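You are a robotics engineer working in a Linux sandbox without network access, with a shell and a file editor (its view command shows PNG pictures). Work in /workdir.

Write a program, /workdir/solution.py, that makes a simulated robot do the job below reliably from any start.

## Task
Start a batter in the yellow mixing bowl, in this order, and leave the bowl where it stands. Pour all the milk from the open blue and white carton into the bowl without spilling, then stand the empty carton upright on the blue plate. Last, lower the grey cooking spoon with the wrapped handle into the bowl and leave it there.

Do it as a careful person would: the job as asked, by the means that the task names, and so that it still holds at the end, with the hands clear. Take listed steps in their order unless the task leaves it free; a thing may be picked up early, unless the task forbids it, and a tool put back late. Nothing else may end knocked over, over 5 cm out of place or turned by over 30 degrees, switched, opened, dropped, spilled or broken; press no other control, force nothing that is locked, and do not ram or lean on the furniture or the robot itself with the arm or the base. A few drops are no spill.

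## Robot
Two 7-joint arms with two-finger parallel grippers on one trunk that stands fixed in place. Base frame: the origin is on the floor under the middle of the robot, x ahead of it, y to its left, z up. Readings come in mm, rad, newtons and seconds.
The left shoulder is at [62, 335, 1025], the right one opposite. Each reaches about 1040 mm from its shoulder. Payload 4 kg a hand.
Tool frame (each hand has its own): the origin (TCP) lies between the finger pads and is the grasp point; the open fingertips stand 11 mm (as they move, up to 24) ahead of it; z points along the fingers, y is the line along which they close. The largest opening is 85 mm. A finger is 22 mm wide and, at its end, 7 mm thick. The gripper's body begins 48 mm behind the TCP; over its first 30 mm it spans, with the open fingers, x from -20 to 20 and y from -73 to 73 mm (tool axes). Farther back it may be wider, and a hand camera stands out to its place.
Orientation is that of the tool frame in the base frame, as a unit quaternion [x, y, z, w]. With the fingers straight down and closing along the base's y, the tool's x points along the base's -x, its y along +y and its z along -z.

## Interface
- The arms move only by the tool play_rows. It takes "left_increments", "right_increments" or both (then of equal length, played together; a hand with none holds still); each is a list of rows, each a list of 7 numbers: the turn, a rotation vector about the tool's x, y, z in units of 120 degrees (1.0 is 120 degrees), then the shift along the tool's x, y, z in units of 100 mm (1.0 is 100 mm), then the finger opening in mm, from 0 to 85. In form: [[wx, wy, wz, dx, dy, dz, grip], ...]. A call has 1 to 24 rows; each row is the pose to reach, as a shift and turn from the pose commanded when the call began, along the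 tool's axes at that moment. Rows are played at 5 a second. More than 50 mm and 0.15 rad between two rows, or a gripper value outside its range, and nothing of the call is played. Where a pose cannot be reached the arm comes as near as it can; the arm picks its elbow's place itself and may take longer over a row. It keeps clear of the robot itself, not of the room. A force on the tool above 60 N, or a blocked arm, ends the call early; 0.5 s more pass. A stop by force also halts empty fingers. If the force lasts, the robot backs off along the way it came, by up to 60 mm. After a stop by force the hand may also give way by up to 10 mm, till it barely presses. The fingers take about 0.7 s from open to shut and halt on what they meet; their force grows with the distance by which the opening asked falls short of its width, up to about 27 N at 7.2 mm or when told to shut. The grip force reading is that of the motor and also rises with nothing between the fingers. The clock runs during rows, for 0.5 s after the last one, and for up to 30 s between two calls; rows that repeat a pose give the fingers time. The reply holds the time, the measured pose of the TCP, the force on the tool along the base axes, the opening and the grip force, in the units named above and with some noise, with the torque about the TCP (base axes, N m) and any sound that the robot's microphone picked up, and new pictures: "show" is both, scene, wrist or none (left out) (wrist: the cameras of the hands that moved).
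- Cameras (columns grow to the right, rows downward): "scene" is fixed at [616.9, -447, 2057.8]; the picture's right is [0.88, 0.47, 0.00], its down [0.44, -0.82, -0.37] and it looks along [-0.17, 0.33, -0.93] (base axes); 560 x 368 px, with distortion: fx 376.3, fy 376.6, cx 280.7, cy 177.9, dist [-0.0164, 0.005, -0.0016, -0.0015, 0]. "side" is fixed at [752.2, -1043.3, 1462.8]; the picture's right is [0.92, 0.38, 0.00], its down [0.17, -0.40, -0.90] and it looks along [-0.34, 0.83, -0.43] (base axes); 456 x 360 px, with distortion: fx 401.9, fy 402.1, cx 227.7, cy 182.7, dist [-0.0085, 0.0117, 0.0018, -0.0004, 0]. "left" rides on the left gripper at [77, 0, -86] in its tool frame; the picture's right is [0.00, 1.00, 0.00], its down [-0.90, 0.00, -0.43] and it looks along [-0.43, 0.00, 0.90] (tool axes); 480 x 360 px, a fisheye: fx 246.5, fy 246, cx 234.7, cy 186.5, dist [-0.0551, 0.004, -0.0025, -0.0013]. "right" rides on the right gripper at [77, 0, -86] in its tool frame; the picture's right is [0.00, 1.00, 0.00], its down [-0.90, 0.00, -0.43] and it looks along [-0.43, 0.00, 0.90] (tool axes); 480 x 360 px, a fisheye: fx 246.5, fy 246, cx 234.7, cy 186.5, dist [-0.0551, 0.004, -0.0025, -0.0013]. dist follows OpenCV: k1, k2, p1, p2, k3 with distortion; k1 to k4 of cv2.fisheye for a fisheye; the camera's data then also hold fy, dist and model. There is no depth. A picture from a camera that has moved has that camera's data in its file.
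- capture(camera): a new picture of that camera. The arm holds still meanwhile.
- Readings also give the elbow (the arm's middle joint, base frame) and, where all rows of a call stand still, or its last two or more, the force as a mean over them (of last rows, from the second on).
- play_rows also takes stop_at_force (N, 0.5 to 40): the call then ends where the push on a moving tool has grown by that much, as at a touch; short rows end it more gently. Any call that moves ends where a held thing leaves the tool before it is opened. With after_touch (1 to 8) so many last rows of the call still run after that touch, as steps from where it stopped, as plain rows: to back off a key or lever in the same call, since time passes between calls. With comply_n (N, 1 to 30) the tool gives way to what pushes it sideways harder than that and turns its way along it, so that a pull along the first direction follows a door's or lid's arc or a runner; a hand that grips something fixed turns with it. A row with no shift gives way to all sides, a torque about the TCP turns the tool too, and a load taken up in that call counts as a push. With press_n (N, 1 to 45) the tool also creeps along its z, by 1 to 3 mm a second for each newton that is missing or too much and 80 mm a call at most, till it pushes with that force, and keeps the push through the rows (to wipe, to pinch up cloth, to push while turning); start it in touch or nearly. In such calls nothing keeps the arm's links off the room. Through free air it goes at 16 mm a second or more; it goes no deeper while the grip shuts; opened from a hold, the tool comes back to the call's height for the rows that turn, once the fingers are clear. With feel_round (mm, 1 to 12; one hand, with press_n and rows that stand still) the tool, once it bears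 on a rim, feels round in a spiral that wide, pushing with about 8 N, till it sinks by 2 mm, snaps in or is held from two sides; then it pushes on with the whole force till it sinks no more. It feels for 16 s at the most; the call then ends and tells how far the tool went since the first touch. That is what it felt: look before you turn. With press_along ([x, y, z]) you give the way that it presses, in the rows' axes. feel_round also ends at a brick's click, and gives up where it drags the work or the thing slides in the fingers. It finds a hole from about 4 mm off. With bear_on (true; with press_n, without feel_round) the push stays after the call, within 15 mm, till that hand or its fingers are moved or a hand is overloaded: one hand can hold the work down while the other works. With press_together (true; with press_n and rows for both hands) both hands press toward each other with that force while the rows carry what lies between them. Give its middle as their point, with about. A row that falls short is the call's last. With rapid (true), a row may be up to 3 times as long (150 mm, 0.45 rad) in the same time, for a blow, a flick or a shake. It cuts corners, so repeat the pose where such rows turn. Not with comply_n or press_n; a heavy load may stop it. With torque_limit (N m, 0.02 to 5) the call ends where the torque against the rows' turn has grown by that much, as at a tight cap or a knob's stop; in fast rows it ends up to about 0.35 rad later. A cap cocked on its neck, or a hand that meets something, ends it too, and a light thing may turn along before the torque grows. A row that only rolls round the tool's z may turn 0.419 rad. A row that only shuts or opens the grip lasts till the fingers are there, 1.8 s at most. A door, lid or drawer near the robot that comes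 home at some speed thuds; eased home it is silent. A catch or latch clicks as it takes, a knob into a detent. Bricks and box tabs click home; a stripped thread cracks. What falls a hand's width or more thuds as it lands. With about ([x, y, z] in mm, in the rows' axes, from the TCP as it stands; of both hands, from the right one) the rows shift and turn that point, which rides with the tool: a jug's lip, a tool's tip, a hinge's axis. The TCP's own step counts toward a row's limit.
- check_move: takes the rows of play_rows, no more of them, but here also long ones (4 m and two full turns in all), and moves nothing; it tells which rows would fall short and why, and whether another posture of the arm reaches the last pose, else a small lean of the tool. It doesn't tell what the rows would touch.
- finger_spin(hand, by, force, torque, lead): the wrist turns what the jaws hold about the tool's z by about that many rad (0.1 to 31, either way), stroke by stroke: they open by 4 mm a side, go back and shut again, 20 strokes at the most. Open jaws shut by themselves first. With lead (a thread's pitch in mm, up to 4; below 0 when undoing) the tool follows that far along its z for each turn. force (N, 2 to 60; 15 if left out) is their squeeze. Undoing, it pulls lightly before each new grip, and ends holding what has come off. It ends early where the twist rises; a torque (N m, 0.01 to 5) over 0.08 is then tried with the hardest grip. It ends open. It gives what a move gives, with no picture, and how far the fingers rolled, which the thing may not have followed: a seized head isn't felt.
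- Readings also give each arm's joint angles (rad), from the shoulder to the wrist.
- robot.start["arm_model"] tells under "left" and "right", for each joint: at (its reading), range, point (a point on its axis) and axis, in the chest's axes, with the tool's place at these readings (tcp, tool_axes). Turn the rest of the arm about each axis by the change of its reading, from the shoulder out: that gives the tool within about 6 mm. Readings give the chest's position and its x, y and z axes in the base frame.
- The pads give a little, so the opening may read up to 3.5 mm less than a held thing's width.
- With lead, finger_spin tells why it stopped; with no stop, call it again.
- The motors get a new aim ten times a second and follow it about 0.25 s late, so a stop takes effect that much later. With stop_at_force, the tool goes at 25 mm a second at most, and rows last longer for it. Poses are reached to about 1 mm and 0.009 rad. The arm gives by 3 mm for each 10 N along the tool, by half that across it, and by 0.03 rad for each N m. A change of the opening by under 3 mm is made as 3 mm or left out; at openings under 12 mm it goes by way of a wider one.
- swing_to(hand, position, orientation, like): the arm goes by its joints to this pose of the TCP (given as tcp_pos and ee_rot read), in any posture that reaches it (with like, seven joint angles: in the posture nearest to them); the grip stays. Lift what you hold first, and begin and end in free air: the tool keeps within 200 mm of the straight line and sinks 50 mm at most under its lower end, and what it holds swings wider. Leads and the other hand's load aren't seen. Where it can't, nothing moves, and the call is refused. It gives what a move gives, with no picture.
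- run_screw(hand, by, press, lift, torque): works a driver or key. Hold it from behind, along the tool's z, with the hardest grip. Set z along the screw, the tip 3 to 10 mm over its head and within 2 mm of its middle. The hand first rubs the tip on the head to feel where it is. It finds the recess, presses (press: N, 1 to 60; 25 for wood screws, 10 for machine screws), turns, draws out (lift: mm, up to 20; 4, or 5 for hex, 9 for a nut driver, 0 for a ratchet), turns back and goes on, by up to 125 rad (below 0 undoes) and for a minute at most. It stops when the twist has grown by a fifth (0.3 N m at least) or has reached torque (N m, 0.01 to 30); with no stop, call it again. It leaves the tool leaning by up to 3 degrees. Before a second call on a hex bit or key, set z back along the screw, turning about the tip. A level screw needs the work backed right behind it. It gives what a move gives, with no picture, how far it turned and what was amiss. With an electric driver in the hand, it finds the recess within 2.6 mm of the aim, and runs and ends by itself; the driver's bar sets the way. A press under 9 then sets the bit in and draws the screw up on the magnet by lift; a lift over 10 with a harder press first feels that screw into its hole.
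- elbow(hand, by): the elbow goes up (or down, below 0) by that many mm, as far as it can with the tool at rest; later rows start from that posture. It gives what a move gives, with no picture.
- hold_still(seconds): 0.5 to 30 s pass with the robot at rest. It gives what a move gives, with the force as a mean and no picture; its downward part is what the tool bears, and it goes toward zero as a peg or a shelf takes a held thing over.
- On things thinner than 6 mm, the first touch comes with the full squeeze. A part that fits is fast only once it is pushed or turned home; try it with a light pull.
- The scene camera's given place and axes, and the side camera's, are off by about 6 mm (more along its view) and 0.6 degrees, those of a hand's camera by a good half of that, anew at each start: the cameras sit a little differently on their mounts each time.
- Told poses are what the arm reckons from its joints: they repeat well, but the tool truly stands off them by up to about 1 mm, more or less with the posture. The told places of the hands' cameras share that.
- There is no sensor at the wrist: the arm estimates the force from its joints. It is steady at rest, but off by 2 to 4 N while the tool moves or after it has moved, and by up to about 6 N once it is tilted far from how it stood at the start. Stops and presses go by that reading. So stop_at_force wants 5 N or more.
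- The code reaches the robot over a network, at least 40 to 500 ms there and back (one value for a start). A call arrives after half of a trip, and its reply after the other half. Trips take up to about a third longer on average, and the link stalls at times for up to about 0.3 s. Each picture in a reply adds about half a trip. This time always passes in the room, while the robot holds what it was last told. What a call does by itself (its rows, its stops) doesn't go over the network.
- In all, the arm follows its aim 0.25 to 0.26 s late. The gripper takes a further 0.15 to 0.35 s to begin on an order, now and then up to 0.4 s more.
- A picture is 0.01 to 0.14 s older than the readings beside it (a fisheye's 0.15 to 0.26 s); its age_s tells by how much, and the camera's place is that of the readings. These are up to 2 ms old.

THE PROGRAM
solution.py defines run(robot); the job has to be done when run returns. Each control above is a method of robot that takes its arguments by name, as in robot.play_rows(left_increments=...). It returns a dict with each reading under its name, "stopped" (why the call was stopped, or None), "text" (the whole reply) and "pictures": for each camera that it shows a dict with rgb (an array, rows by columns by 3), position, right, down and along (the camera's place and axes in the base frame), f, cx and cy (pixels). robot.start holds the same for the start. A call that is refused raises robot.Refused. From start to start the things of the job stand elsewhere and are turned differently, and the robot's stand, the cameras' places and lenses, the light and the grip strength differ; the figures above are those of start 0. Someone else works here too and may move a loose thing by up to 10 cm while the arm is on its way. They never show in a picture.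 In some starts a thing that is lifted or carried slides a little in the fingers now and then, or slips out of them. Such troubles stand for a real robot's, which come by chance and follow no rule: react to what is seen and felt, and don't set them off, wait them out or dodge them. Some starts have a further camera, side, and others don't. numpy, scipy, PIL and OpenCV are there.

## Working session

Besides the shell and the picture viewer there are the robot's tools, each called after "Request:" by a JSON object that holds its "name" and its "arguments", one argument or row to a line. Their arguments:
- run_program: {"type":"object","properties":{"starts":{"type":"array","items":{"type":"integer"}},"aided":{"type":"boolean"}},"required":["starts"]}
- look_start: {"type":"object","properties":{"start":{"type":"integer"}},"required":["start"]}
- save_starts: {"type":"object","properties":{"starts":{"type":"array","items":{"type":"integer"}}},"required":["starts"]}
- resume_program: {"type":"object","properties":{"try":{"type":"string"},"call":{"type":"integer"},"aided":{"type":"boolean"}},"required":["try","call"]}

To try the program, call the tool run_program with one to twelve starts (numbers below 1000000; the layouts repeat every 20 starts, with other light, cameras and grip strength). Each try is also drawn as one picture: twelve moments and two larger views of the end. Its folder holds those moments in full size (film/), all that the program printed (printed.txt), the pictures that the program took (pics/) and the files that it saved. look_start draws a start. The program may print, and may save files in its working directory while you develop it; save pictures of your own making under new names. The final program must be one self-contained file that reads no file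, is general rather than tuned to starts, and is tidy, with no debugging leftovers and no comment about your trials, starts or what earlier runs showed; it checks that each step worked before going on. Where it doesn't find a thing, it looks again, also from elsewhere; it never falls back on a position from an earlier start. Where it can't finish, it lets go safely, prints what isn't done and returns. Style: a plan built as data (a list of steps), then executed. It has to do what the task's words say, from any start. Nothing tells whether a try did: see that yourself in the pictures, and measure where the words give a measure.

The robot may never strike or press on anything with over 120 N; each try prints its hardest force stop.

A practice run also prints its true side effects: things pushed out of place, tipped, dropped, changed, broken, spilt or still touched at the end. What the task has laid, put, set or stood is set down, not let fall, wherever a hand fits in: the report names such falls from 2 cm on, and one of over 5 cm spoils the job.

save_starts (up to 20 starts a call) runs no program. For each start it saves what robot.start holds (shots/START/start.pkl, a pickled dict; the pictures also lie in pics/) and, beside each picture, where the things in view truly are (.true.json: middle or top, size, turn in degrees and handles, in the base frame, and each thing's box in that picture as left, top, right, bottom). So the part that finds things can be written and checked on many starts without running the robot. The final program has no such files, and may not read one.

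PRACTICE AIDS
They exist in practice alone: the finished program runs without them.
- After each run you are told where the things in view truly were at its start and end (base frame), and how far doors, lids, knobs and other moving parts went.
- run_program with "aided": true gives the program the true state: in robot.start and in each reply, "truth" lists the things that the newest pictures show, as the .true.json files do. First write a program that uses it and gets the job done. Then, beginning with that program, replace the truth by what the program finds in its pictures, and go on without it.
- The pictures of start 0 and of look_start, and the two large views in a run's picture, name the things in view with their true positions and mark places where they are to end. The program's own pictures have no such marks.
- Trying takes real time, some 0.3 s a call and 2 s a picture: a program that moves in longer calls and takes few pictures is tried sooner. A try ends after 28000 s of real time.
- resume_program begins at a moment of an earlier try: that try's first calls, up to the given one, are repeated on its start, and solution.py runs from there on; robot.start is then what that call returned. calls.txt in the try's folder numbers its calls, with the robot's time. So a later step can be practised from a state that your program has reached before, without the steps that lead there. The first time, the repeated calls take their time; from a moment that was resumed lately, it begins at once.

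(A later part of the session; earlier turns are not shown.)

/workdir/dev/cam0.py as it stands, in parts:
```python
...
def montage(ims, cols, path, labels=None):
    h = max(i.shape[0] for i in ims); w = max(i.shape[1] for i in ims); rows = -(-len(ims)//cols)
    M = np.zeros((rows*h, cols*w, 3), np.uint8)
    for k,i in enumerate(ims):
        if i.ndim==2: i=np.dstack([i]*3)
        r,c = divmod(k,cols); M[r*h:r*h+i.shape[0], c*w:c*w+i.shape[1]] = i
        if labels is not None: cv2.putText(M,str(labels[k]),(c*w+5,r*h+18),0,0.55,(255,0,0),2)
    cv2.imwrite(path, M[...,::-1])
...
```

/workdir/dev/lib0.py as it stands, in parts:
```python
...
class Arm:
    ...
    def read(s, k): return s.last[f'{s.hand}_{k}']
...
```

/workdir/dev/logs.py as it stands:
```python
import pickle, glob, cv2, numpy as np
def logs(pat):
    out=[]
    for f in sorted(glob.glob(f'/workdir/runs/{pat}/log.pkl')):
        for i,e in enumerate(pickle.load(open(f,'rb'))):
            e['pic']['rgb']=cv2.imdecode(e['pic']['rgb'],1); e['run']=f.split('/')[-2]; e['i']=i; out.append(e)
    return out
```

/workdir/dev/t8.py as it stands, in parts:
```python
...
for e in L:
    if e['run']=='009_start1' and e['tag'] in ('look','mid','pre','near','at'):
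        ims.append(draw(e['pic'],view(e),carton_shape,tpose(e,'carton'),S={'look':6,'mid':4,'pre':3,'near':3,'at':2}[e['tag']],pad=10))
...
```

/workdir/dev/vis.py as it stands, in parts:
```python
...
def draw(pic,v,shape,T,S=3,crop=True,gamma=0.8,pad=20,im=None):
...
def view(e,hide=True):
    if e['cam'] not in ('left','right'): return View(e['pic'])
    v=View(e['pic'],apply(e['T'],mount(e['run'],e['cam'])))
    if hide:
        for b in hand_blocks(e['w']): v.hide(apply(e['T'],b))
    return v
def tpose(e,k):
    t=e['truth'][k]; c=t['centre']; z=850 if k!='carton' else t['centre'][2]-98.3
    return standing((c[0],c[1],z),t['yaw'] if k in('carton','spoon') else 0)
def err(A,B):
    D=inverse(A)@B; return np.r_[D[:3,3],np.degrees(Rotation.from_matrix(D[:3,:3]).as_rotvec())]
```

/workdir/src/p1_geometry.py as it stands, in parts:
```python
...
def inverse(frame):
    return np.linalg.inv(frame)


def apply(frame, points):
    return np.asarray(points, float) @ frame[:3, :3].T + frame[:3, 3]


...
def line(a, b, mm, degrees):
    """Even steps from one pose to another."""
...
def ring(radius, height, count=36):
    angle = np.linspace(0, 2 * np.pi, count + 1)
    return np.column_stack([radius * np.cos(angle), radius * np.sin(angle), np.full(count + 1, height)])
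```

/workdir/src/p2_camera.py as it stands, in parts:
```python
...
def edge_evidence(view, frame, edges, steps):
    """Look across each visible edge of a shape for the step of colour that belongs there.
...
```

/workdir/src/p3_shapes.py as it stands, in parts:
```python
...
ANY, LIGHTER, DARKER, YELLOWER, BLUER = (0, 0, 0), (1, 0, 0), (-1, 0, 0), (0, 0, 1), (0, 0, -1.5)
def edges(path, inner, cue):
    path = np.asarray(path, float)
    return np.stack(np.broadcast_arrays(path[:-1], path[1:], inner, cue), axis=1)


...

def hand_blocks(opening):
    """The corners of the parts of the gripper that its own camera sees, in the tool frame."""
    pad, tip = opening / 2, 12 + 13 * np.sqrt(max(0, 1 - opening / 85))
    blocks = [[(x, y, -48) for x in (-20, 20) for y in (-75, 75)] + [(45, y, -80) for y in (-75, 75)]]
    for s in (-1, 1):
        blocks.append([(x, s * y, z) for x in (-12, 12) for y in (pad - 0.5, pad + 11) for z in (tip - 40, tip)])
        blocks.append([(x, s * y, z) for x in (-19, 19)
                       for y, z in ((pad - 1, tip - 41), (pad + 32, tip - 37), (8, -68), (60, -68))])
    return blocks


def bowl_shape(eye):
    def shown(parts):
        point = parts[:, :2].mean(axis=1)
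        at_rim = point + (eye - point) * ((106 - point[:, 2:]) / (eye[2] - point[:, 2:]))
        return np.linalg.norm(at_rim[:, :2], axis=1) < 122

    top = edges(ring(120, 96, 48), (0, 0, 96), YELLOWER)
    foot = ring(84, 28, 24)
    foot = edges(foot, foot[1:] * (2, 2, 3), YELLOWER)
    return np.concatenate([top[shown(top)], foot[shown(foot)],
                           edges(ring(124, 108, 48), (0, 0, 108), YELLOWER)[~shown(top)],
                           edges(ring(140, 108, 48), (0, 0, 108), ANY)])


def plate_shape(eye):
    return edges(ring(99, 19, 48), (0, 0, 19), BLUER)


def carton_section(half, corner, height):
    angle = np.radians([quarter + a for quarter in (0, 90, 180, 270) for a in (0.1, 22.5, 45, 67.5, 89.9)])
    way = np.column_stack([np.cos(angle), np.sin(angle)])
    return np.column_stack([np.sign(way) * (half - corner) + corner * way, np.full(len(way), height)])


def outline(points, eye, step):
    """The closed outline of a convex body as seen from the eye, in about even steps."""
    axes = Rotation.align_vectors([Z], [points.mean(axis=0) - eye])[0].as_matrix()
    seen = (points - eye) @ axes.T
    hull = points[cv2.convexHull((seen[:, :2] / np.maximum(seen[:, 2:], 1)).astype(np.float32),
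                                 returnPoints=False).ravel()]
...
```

View /workdir/pics/z.png

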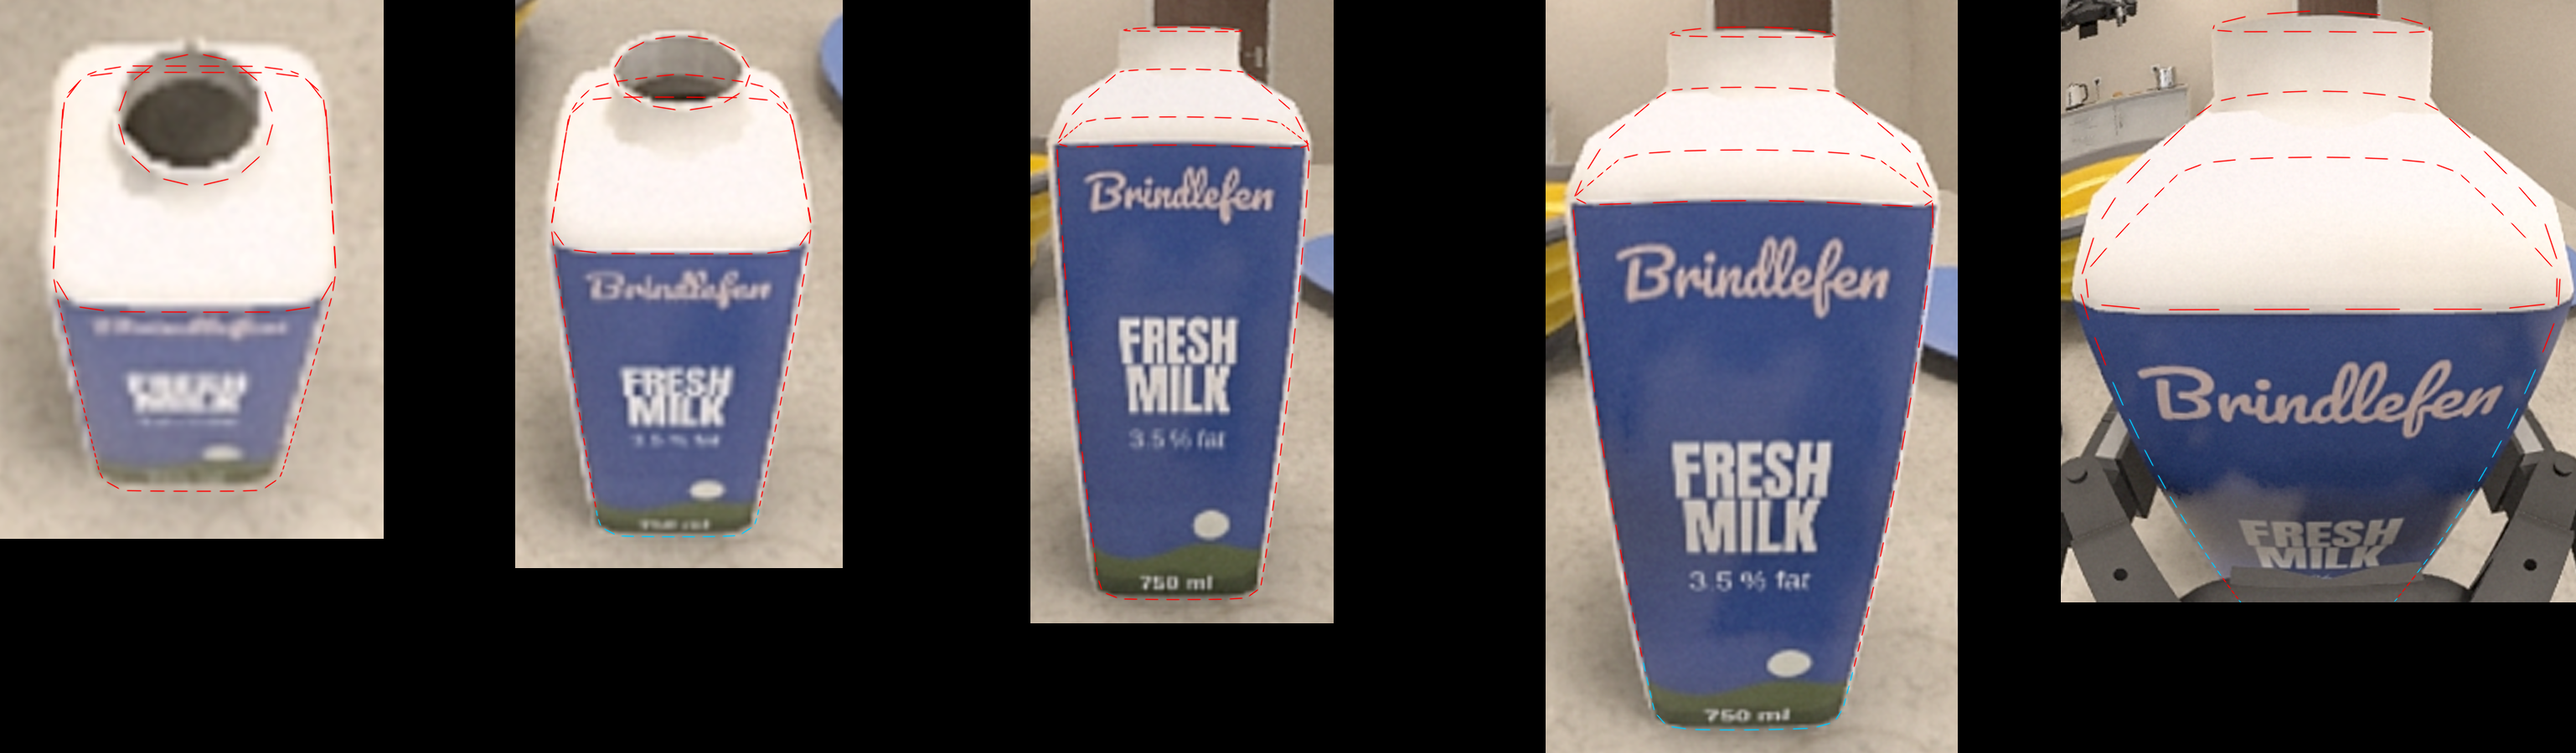

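View /workdir/pics/z1.png

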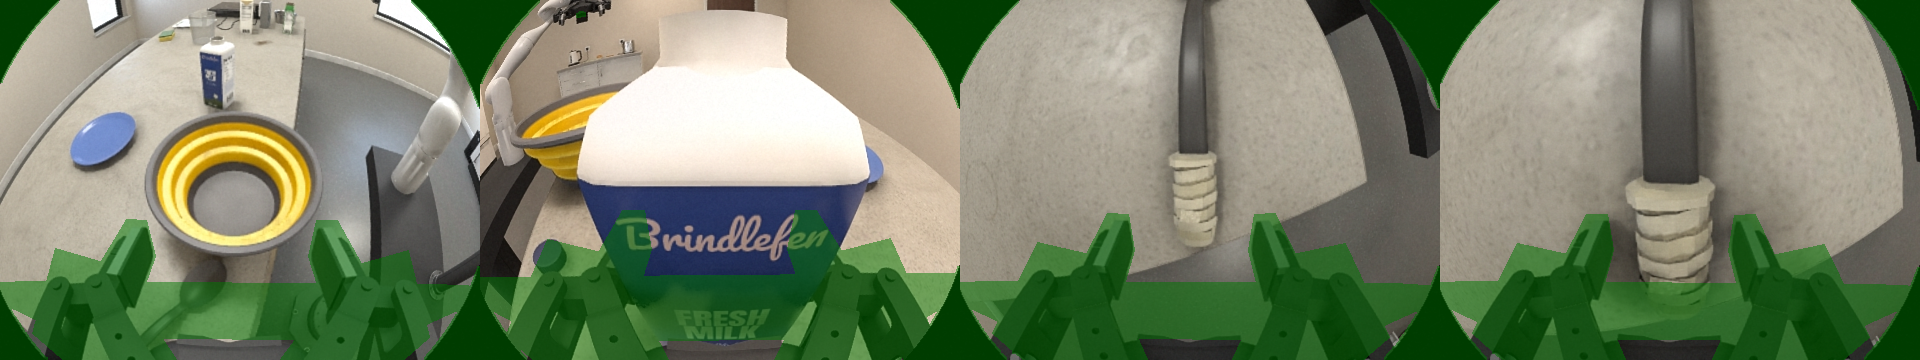

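```bash
cd /workdir/src && python - <<'EOF'
s=open('p3_shapes.py').read()
i=s.index('def hand_blocks'); s=s[:i]
s+='''def hand_blocks(opening):
    """The corners of the parts of the gripper that its own camera sees, in the tool frame."""
    pad, tip = opening / 2, 12 + 13 * np.sqrt(max(0, 1 - opening / 85))
    blocks = [[(x, s * y, z) for s in (-1, 1) for x, y, z in ((12, 21, -46), (20, 45, -60), (50, 45, -95))]]
    for s in (-1, 1):
        blocks.append([(x, s * y, z) for x in (-12, 12) for y in (pad - 0.5, pad + 11) for z in (tip - 40, tip)])
        blocks.append([(18, s * y, z) for y, z in ((pad - 1, tip - 38), (pad + 25, tip - 39), (8, -72), (60, -72))])
    return blocks


def bowl_shape(eye):
    def shown(parts):
        point = parts[:, :2].mean(axis=1)
        at_rim = point + (eye - point) * ((B[6] - point[:, 2:]) / (eye[2] - point[:, 2:]))
        return np.linalg.norm(at_rim[:, :2], axis=1) < B[5]

    top = edges(ring(B[0], B[1], 48), (0, 0, B[1]), YELLOWER)
    foot = ring(B[7], B[8], 24)
    foot = edges(foot, foot[1:] * (2, 2, 3), YELLOWER)
    return np.concatenate([top[shown(top)], foot[shown(foot)],
                           edges(ring(B[5], B[6], 48), (0, 0, B[6]), YELLOWER)[~shown(top)],
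                           outline([np.vstack([ring(B[2], B[3], 48), ring(B[2] - 3, B[3] + 4, 48), ring(B[2] - 1, B[4], 48)])], eye, 20)])


B = [120, 96, 140, 108, 103, 122, 106, 84, 28]
P = [99, 19]


def plate_shape(eye):
    return edges(ring(P[0], P[1], 48), (0, 0, P[1]), BLUER)


def rounded_square(half, corner, height):
    angle = np.radians([quarter + a for quarter in (0, 90, 180, 270) for a in (0.1, 22.5, 45, 67.5, 89.9)])
    way = np.column_stack([np.cos(angle), np.sin(angle)])
    return np.column_stack([np.sign(way) * (half - corner) + corner * way, np.full(len(way), height)])


def loop(corners, step):
    """About even steps round a polygon."""
    path = np.vstack([corners, corners[0]])
    run = np.r_[0, np.cumsum(np.linalg.norm(np.diff(path, axis=0), axis=1))]
    marks = np.linspace(0, run[-1], round(run[-1] / step))
    return np.column_stack([np.interp(marks, run, path[:, k]) for k in range(3)])


def outline(bodies, eye, step):
    """The edges round some convex bodies taken together, as seen from the eye."""
    axes = Rotation.align_vectors([Z], [bodies[0].mean(axis=0) - eye])[0].as_matrix()

    def flat(points):
        seen = (points - eye) @ axes.T
        return (1000 * seen[:, :2] / np.maximum(seen[:, 2:], 1)).astype(np.float32)

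    hulls = [body[cv2.convexHull(flat(body), returnPoints=False).ravel()] for body in bodies]
    kept = []
    for hull in hulls:
        others = [flat(other) for other in hulls if other is not hull]
        parts = edges(loop(hull, step), hull.mean(axis=0), ANY)
        kept += [part for part, middle in zip(parts, flat(parts[:, :2].mean(axis=1)))
                 if all(cv2.pointPolygonTest(other, middle.tolist(), False) < 0 for other in others)]
    return np.array(kept)


C = [33.5, 9, 165.5, 170, 30, 11, 176, 18, 184, 17, 197, 15.5, 2]


def carton_shape(eye):
    body = np.vstack([rounded_square(C[0], C[1], C[12]), rounded_square(C[0], C[1], C[3]),
                      rounded_square(C[4], C[5], C[6]), ring(C[7], C[8], 20)])
    neck = np.vstack([ring(C[9], C[8] - 2, 20), ring(C[9], C[10], 20)])
    label = edges(loop(rounded_square(C[0], C[1], C[2]), 7), (0, 0, 300), LIGHTER)
    sight = eye - label[:, 0]
    facing = np.cross(label[:, 1] - label[:, 0], Z)
    label = label[(facing * sight).sum(axis=1) > 0.25 * 7 * np.linalg.norm(sight, axis=1)]
    parts = [outline([body, neck], eye, 8), label]
    if eye[2] - C[10] > 0.3 * np.linalg.norm(eye[:2]):
        parts.append(edges(ring(C[11], C[10], 12), (0, 0, C[10]), DARKER))
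    return np.concatenate(parts)
'''
open('p3_shapes.py','w').write(s)
EOF
cd ../dev && cat > t9.py <<'EOF'
import vis
from vis import *
import sys
def calibrate(vec,shape,items,spread,rounds=4,names=None):
    """items: (view,T). Linearised LS on shape parameters through peak offsets"""
    for it in range(rounds):
        Fs=[fit(v,shape,T,spread) for v,T in items]
        print('q',round(np.mean([q for _,q in Fs]),3),'err',np.mean([err(T,F) for (v,T),(F,q) in zip(items,Fs)],0),np.std([err(T,F) for (v,T),(F,q) in zip(items,Fs)],0),np.array(vec))
        def score():
            tot=0
            for (v,T),(F,q) in zip(items,Fs):
                G=line(T,F,1e9,1e9)[0]; G=G.copy(); G[:3,3]=F[:3,3]-T[:3,:3]@bias
                ev,_=edge_evidence(v,G,shape(apply(inverse(G),v.eye)),np.eye(6)[:1]*.01)
                if ev is not None: tot+=gaussian_filter1d(ev,1.5,axis=1)[:,ev.shape[1]//2].mean()
            return tot/len(items)
        bias=np.median([err(T,F)[:3] for (v,T),(F,q) in zip(items,Fs)],0)
        for k in range(len(vec)):
            x=vec[k]; ds=[-2,-1,-.5,0,.5,1,2]; sc=[]
            for d in ds: vec[k]=x+d; sc.append(score())
            vec[k]=x+ds[int(np.argmax(sc))]
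    return Fs
if __name__=='__main__':
    L=logs('009*')+logs('008*')
    E=[e for e in L if e['cam']=='right' and e['tag'] in ('look','mid','pre','near','at') and 'carton' in e['truth'] and e['run'] in('009_start0','009_start1','009_start3','009_start4','008_start2','008_start5')]
    items=[(view(e),tpose(e,'carton')) for e in E]
    for v,T in items: T[2,3]=850
    Fs=calibrate(vis.C,carton_shape,items,(2,2,1,0,0,2))
    for e,(v,T),(F,q) in zip(E,items,Fs): print(e['run'],e['tag'],err(T,F),round(q,2))
    print(vis.C)
EOF
time python t9.py
```

```text
q 0.879 err [ 0.1 -0.1 -0.2  0.   0.  -0. ] [1.9 2.2 1.7 0.  0.  0.9] [ 33.5   9.  165.5 170.   30.   11.  176.   18.  184.   17.  197.   15.5   2. ]
q 0.901 err [ 0.1 -0.1 -0.3  0.   0.   0. ] [1.8 2.  1.5 0.  0.  0.8] [ 33.5   9.5 166.  170.   31.   10.  176.   17.5 184.   17.  196.5  15.5   2. ]
q 0.897 err [ 0.1 -0.  -0.3  0.   0.   0.3] [1.6 1.8 1.2 0.  0.  0.6] [ 33.5  10.  166.5 168.   31.    9.  176.   17.5 184.   17.5 197.   15.5   2. ]
q 0.905 err [ 0.1 -0.1 -0.2  0.   0.   0.1] [1.6 1.7 1.2 0.  0.  0.8] [ 33.5  10.  166.5 168.   31.    8.5 176.   17.5 184.   17.  197.   15.5   2.5]
009_start0 look [-4.1 -0.2 -2.8  0.   0.   0.5] 0.94
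009_start0 mid [-1.5 -0.3  0.2  0.   0.   0.6] 0.91
009_start0 pre [ 0.2  0.3  1.2  0.   0.  -1. ] 0.95
009_start0 near [-0.8  0.4  0.6  0.   0.   0. ] 0.92
009_start0 at [-0.1  0.8  0.2  0.   0.   1. ] 0.75
009_start1 look [ 1.3 -4.2 -2.9  0.   0.   0.1] 0.98
009_start1 mid [ 0.8 -3.2 -2.2  0.   0.   0.2] 0.99
009_start1 pre [ 0.7 -4.8 -0.4  0.   0.  -1.2] 0.89
009_start1 near [ 0.3 -3.  -0.9  0.   0.   0. ] 0.91
009_start1 at [-0.1 -0.2 -0.8  0.   0.   0.2] 0.79
009_start3 look [ 0.   4.1 -0.7  0.   0.  -0.1] 0.97
009_start3 mid [-0.7  2.3 -1.9  0.   0.  -0.3] 0.91
009_start3 pre [-0.7  1.1  1.2  0.   0.  -3.2] 0.86
009_start3 near [-0.6  3.2  0.2  0.   0.  -0.1] 0.88
009_start3 at [ 0.2 -0.1 -0.2  0.   0.   0.1] 0.9
009_start4 look [ 4.2 -0.5 -0.7  0.   0.   0.8] 0.95
009_start4 mid [2.3 0.7 1.  0.  0.  0. ] 0.93
009_start4 pre [-0.3  1.2  1.4  0.   0.   0.6] 0.92
009_start4 near [0.  0.2 0.9 0.  0.  0.6] 0.96
009_start4 at [-0.6 -0.1 -0.   0.   0.  -0.3] 0.8
009_start4 look [ 3.5 -0.1 -1.4  0.   0.   0.8] 0.9
009_start4 mid [2.6 0.7 0.6 0.  0.  0.2] 0.91
009_start4 pre [0.5 1.  1.6 0.  0.  0.7] 0.89
009_start4 near [-0.2  0.3  0.6  0.   0.   0.2] 0.95
009_start4 at [-0.9  0.3  0.4  0.   0.  -0.4] 0.8
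008_start2 look [-1.7 -0.4 -2.3  0.   0.  -1.3] 0.99
008_start2 mid [ 0.9 -0.7 -0.2  0.   0.   0.3] 0.85
008_start2 pre [ 1.1 -0.6  0.1  0.   0.   1. ] 0.9
008_start2 near [ 0.4 -0.1  0.2  0.   0.   1.1] 0.96
008_start2 at [ 0.   0.4 -0.1  0.   0.  -0.5] 0.89
008_start5 look [-3.5 -1.3 -2.1  0.   0.  -0.1] 1.0
008_start5 mid [-0.2 -0.9 -1.2  0.   0.   0.5] 0.94
008_start5 pre [ 0.6 -0.4  1.6  0.   0.   0.7] 0.93
008_start5 near [-0.3  0.1  0.9  0.   0.   1. ] 0.92
008_start5 at [1.  0.4 0.3 0.  0.  1.1] 0.76
[33.5, 10.0, 166.5, 168, 31, 8.5, 176, 17.5, 184, 17.0, 197.0, 15.5, 2.5]
real	0m50.906s
user	0m45.941s
sys	0m0.804s
```

```bash
cd /workdir/src && sed -i 's/^C = .*/C = [33.5, 10, 166.3, 168.5, 31, 8.5, 176, 17.5, 184, 17, 197, 15.5, 2.5]/' p3_shapes.py && cd ../dev && cat > t10.py <<'EOF'
from t9 import *
L=logs('009*')+logs('008*')
E=[e for e in L if e['cam']=='left' and (e['tag'] in ('observer','send','sup','sin','sseat','sover','plate0')) and 'bowl' in e['truth'] and e['run']!='008_start4']
items=[(view(e),tpose(e,'bowl')) for e in E]
Fs=calibrate(vis.B,bowl_shape,items,(2,2,2,0,0,0))
for e,(v,T),(F,q) in zip(E,items,Fs): print(e['run'],e['tag'],err(T,F),round(q,2))
print(vis.B)
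ims=[draw(e['pic'],v,bowl_shape,F,S=3) for e,(v,T),(F,q) in zip(E,items,Fs) if e['run']=='009_start3' and e['tag'] in ('observer','sin')]
E=[e for e in L if e['cam']!='scene' and (e['tag'] in ('observer','plate0','ready','look','plate1','plate2','overplate','lowplate','placed','placed2')) and 'plate' in e['truth'] and e['run'][:3]=='009']
items=[(view(e),tpose(e,'plate')) for e in E]
Fs=calibrate(vis.P,plate_shape,items,(3,3,0,0,0,0),3)
for e,(v,T),(F,q) in zip(E,items,Fs): print(e['run'],e['tag'],e['cam'],err(T,F)[:2],round(q,2))
print(vis.P)
montage(ims,2,'../pics/z.png')
EOF
time python t10.py
```

```text
q 0.626 err [-0.4  3.7  2.8  0.   0.   0. ] [1.7 1.5 3.7 0.  0.  0. ] [120  96 140 108 103 122 106  84  28]
q 0.658 err [ 0.3  1.  -1.8  0.   0.   0. ] [1.2 0.9 1.9 0.  0.  0. ] [122  98 142 110 105 124 104  86  30]
q 0.836 err [ 0.9  0.5 -1.7  0.   0.   0. ] [1.4 0.8 1.4 0.  0.  0. ] [123.   98.  141.  109.5 107.  126.  105.   85.   31. ]
q 0.828 err [ 1.1  0.3 -1.1  0.   0.   0. ] [1.4 0.9 1.3 0.  0.  0. ] [123.   97.  140.5 109.5 107.  126.5 105.   84.5  31. ]
009_start0 observer [ 3.   0.7 -0.8  0.   0.   0. ] 0.75
009_start0 plate0 [ 3.1  0.2 -1.1  0.   0.   0. ] 0.75
009_start0 sover [ 1.3  0.9 -3.   0.   0.   0. ] 0.79
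009_start0 sin [ 0.6  0.6 -0.6  0.   0.   0. ] 0.88
009_start0 sseat [ 0.7  0.9 -1.6  0.   0.   0. ] 0.89
009_start0 sup [ 1.3  0.8 -1.4  0.   0.   0. ] 0.98
009_start0 send [ 3.3  0.7 -0.9  0.   0.   0. ] 0.82
009_start1 observer [-0.4  0.  -2.3  0.   0.   0. ] 0.74
009_start1 plate0 [-0.3  0.6 -2.6  0.   0.   0. ] 0.7
009_start1 sover [ 0.4  2.1 -3.5  0.   0.   0. ] 0.76
009_start1 sin [-0.7  0.6 -0.8  0.   0.   0. ] 0.85
009_start1 sseat [-1.4  1.2 -1.8  0.   0.   0. ] 0.93
009_start1 sup [-1.4  1.1 -1.4  0.   0.   0. ] 0.98
009_start1 send [-0.6 -0.8 -3.4  0.   0.   0. ] 0.81
009_start3 observer [ 1.4 -0.8 -0.4  0.   0.   0. ] 0.76
009_start3 plate0 [4.2 1.3 1.2 0.  0.  0. ] 0.75
009_start3 sover [ 1.4  1.2 -2.8  0.   0.   0. ] 0.81
009_start3 sin [ 0.9  0.2 -0.7  0.   0.   0. ] 0.81
009_start3 sseat [ 0.1  0.7 -0.8  0.   0.   0. ] 0.93
009_start3 sup [ 0.9  1.1 -1.   0.   0.   0. ] 0.89
009_start3 send [ 2.8 -0.3  0.4  0.   0.   0. ] 0.89
009_start4 observer [ 1.9 -0.6 -0.9  0.   0.   0. ] 0.77
009_start4 plate0 [ 1.8 -0.4 -2.2  0.   0.   0. ] 0.74
009_start4 sover [ 1.9  1.5 -2.8  0.   0.   0. ] 0.79
009_start4 sin [-0.2 -0.2 -0.2  0.   0.   0. ] 0.85
009_start4 sseat [-0.5  0.3 -1.1  0.   0.   0. ] 0.92
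009_start4 sup [ 0.3  0.4 -0.9  0.   0.   0. ] 0.98
009_start4 send [ 2.2 -1.1  0.9  0.   0.   0. ] 0.9
008_start0 observer [ 2.8  0.9 -1.1  0.   0.   0. ] 0.77
008_start1 observer [-0.4  0.  -1.9  0.   0.   0. ] 0.77
008_start2 observer [ 2.9 -0.9  2.   0.   0.   0. ] 0.81
008_start3 observer [ 1.8 -0.1 -0.3  0.   0.   0. ] 0.76
008_start5 observer [ 0.9 -2.5  1.7  0.   0.   0. ] 0.83
[123, 96.5, 140.0, 110.0, 107, 126.5, 105, 84.5, 30]
q 0.688 err [1.7 2.2 0.  0.  0.  0. ] [3.5 2.3 0.  0.  0.  0. ] [99 19]
q 0.727 err [0.7 2.1 0.  0.  0.  0. ] [3.2 2.2 0.  0.  0.  0. ] [100  21]
q 0.726 err [0.  2.2 0.  0.  0.  0. ] [3.2 2.3 0.  0.  0.  0. ] [100  22]
009_start0 observer left [3.  3.9] 0.85
009_start0 ready right [-0.2  4.1] 1.0
009_start0 look right [-2.7  2.9] 1.0
009_start0 plate0 left [1.7 3.5] 0.54
009_start0 overplate right [-2.2 -3.2] 0.0
009_start0 plate1 left [2.1 4.7] 0.85
009_start0 lowplate right [ 1.8 -2.9] 0.0
009_start0 plate2 left [2.1 4.8] 0.75
009_start0 placed right [-0.6  1.7] 0.62
009_start0 placed2 right [0.1 2.7] 0.52
009_start0 placed left [2.  4.9] 0.75
009_start1 observer left [-5.9  2.7] 1.0
009_start1 ready right [-2.1  5.3] 1.0
009_start1 look right [-3.8  5.7] 1.0
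009_start1 plate0 left [-6.2  3. ] 1.0
009_start1 overplate right [-2.1  0.2] 0.0
009_start1 plate1 left [-5.9  4. ] 1.0
009_start1 lowplate right [ 7.5 -0.1] 0.38
009_start1 plate2 left [-5.7  4.2] 0.9
009_start1 placed right [-1.2  2.1] 0.74
009_start1 placed2 right [0.  2.2] 0.62
009_start1 placed left [-5.9  4.2] 0.9
009_start3 observer left [-1.1  1.4] 1.0
009_start3 ready right [-1.4  0.2] 1.0
009_start3 look right [2.4 2.7] 1.0
009_start3 plate0 left [3.5 4.8] 1.0
009_start3 overplate right [ 0.6 -3.6] 0.0
009_start3 plate1 left [0.8 3.3] 1.0
009_start3 lowplate right [-0.5 -0.8] 0.33
009_start3 plate2 left [0.7 3.5] 0.88
009_start3 placed right [ 0.5 -0.7] 0.68
009_start3 placed2 right [-1.  -1.6] 0.71
009_start3 placed left [0.6 3.6] 0.88
009_start4 observer left [-0.1  1.2] 1.0
009_start4 ready right [6.3 5.1] 1.0
009_start4 look right [7.8 2.3] 1.0
009_start4 look right [4.6 1.6] 1.0
009_start4 plate0 left [-0.7  2. ] 1.0
009_start4 overplate right [-0.4  0.3] 0.0
009_start4 plate1 left [-0.1  3.1] 1.0
009_start4 lowplate right [4.  1.3] 0.0
009_start4 plate2 left [0.  3.3] 0.85
009_start4 placed right [-0.1  1.1] 0.5
009_start4 placed2 right [-0.5  1.1] 0.57
009_start4 placed left [-0.2  3.5] 0.85
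[100, 22.5]
real	0m39.879s
user	0m36.702s
sys	0m0.872s
```

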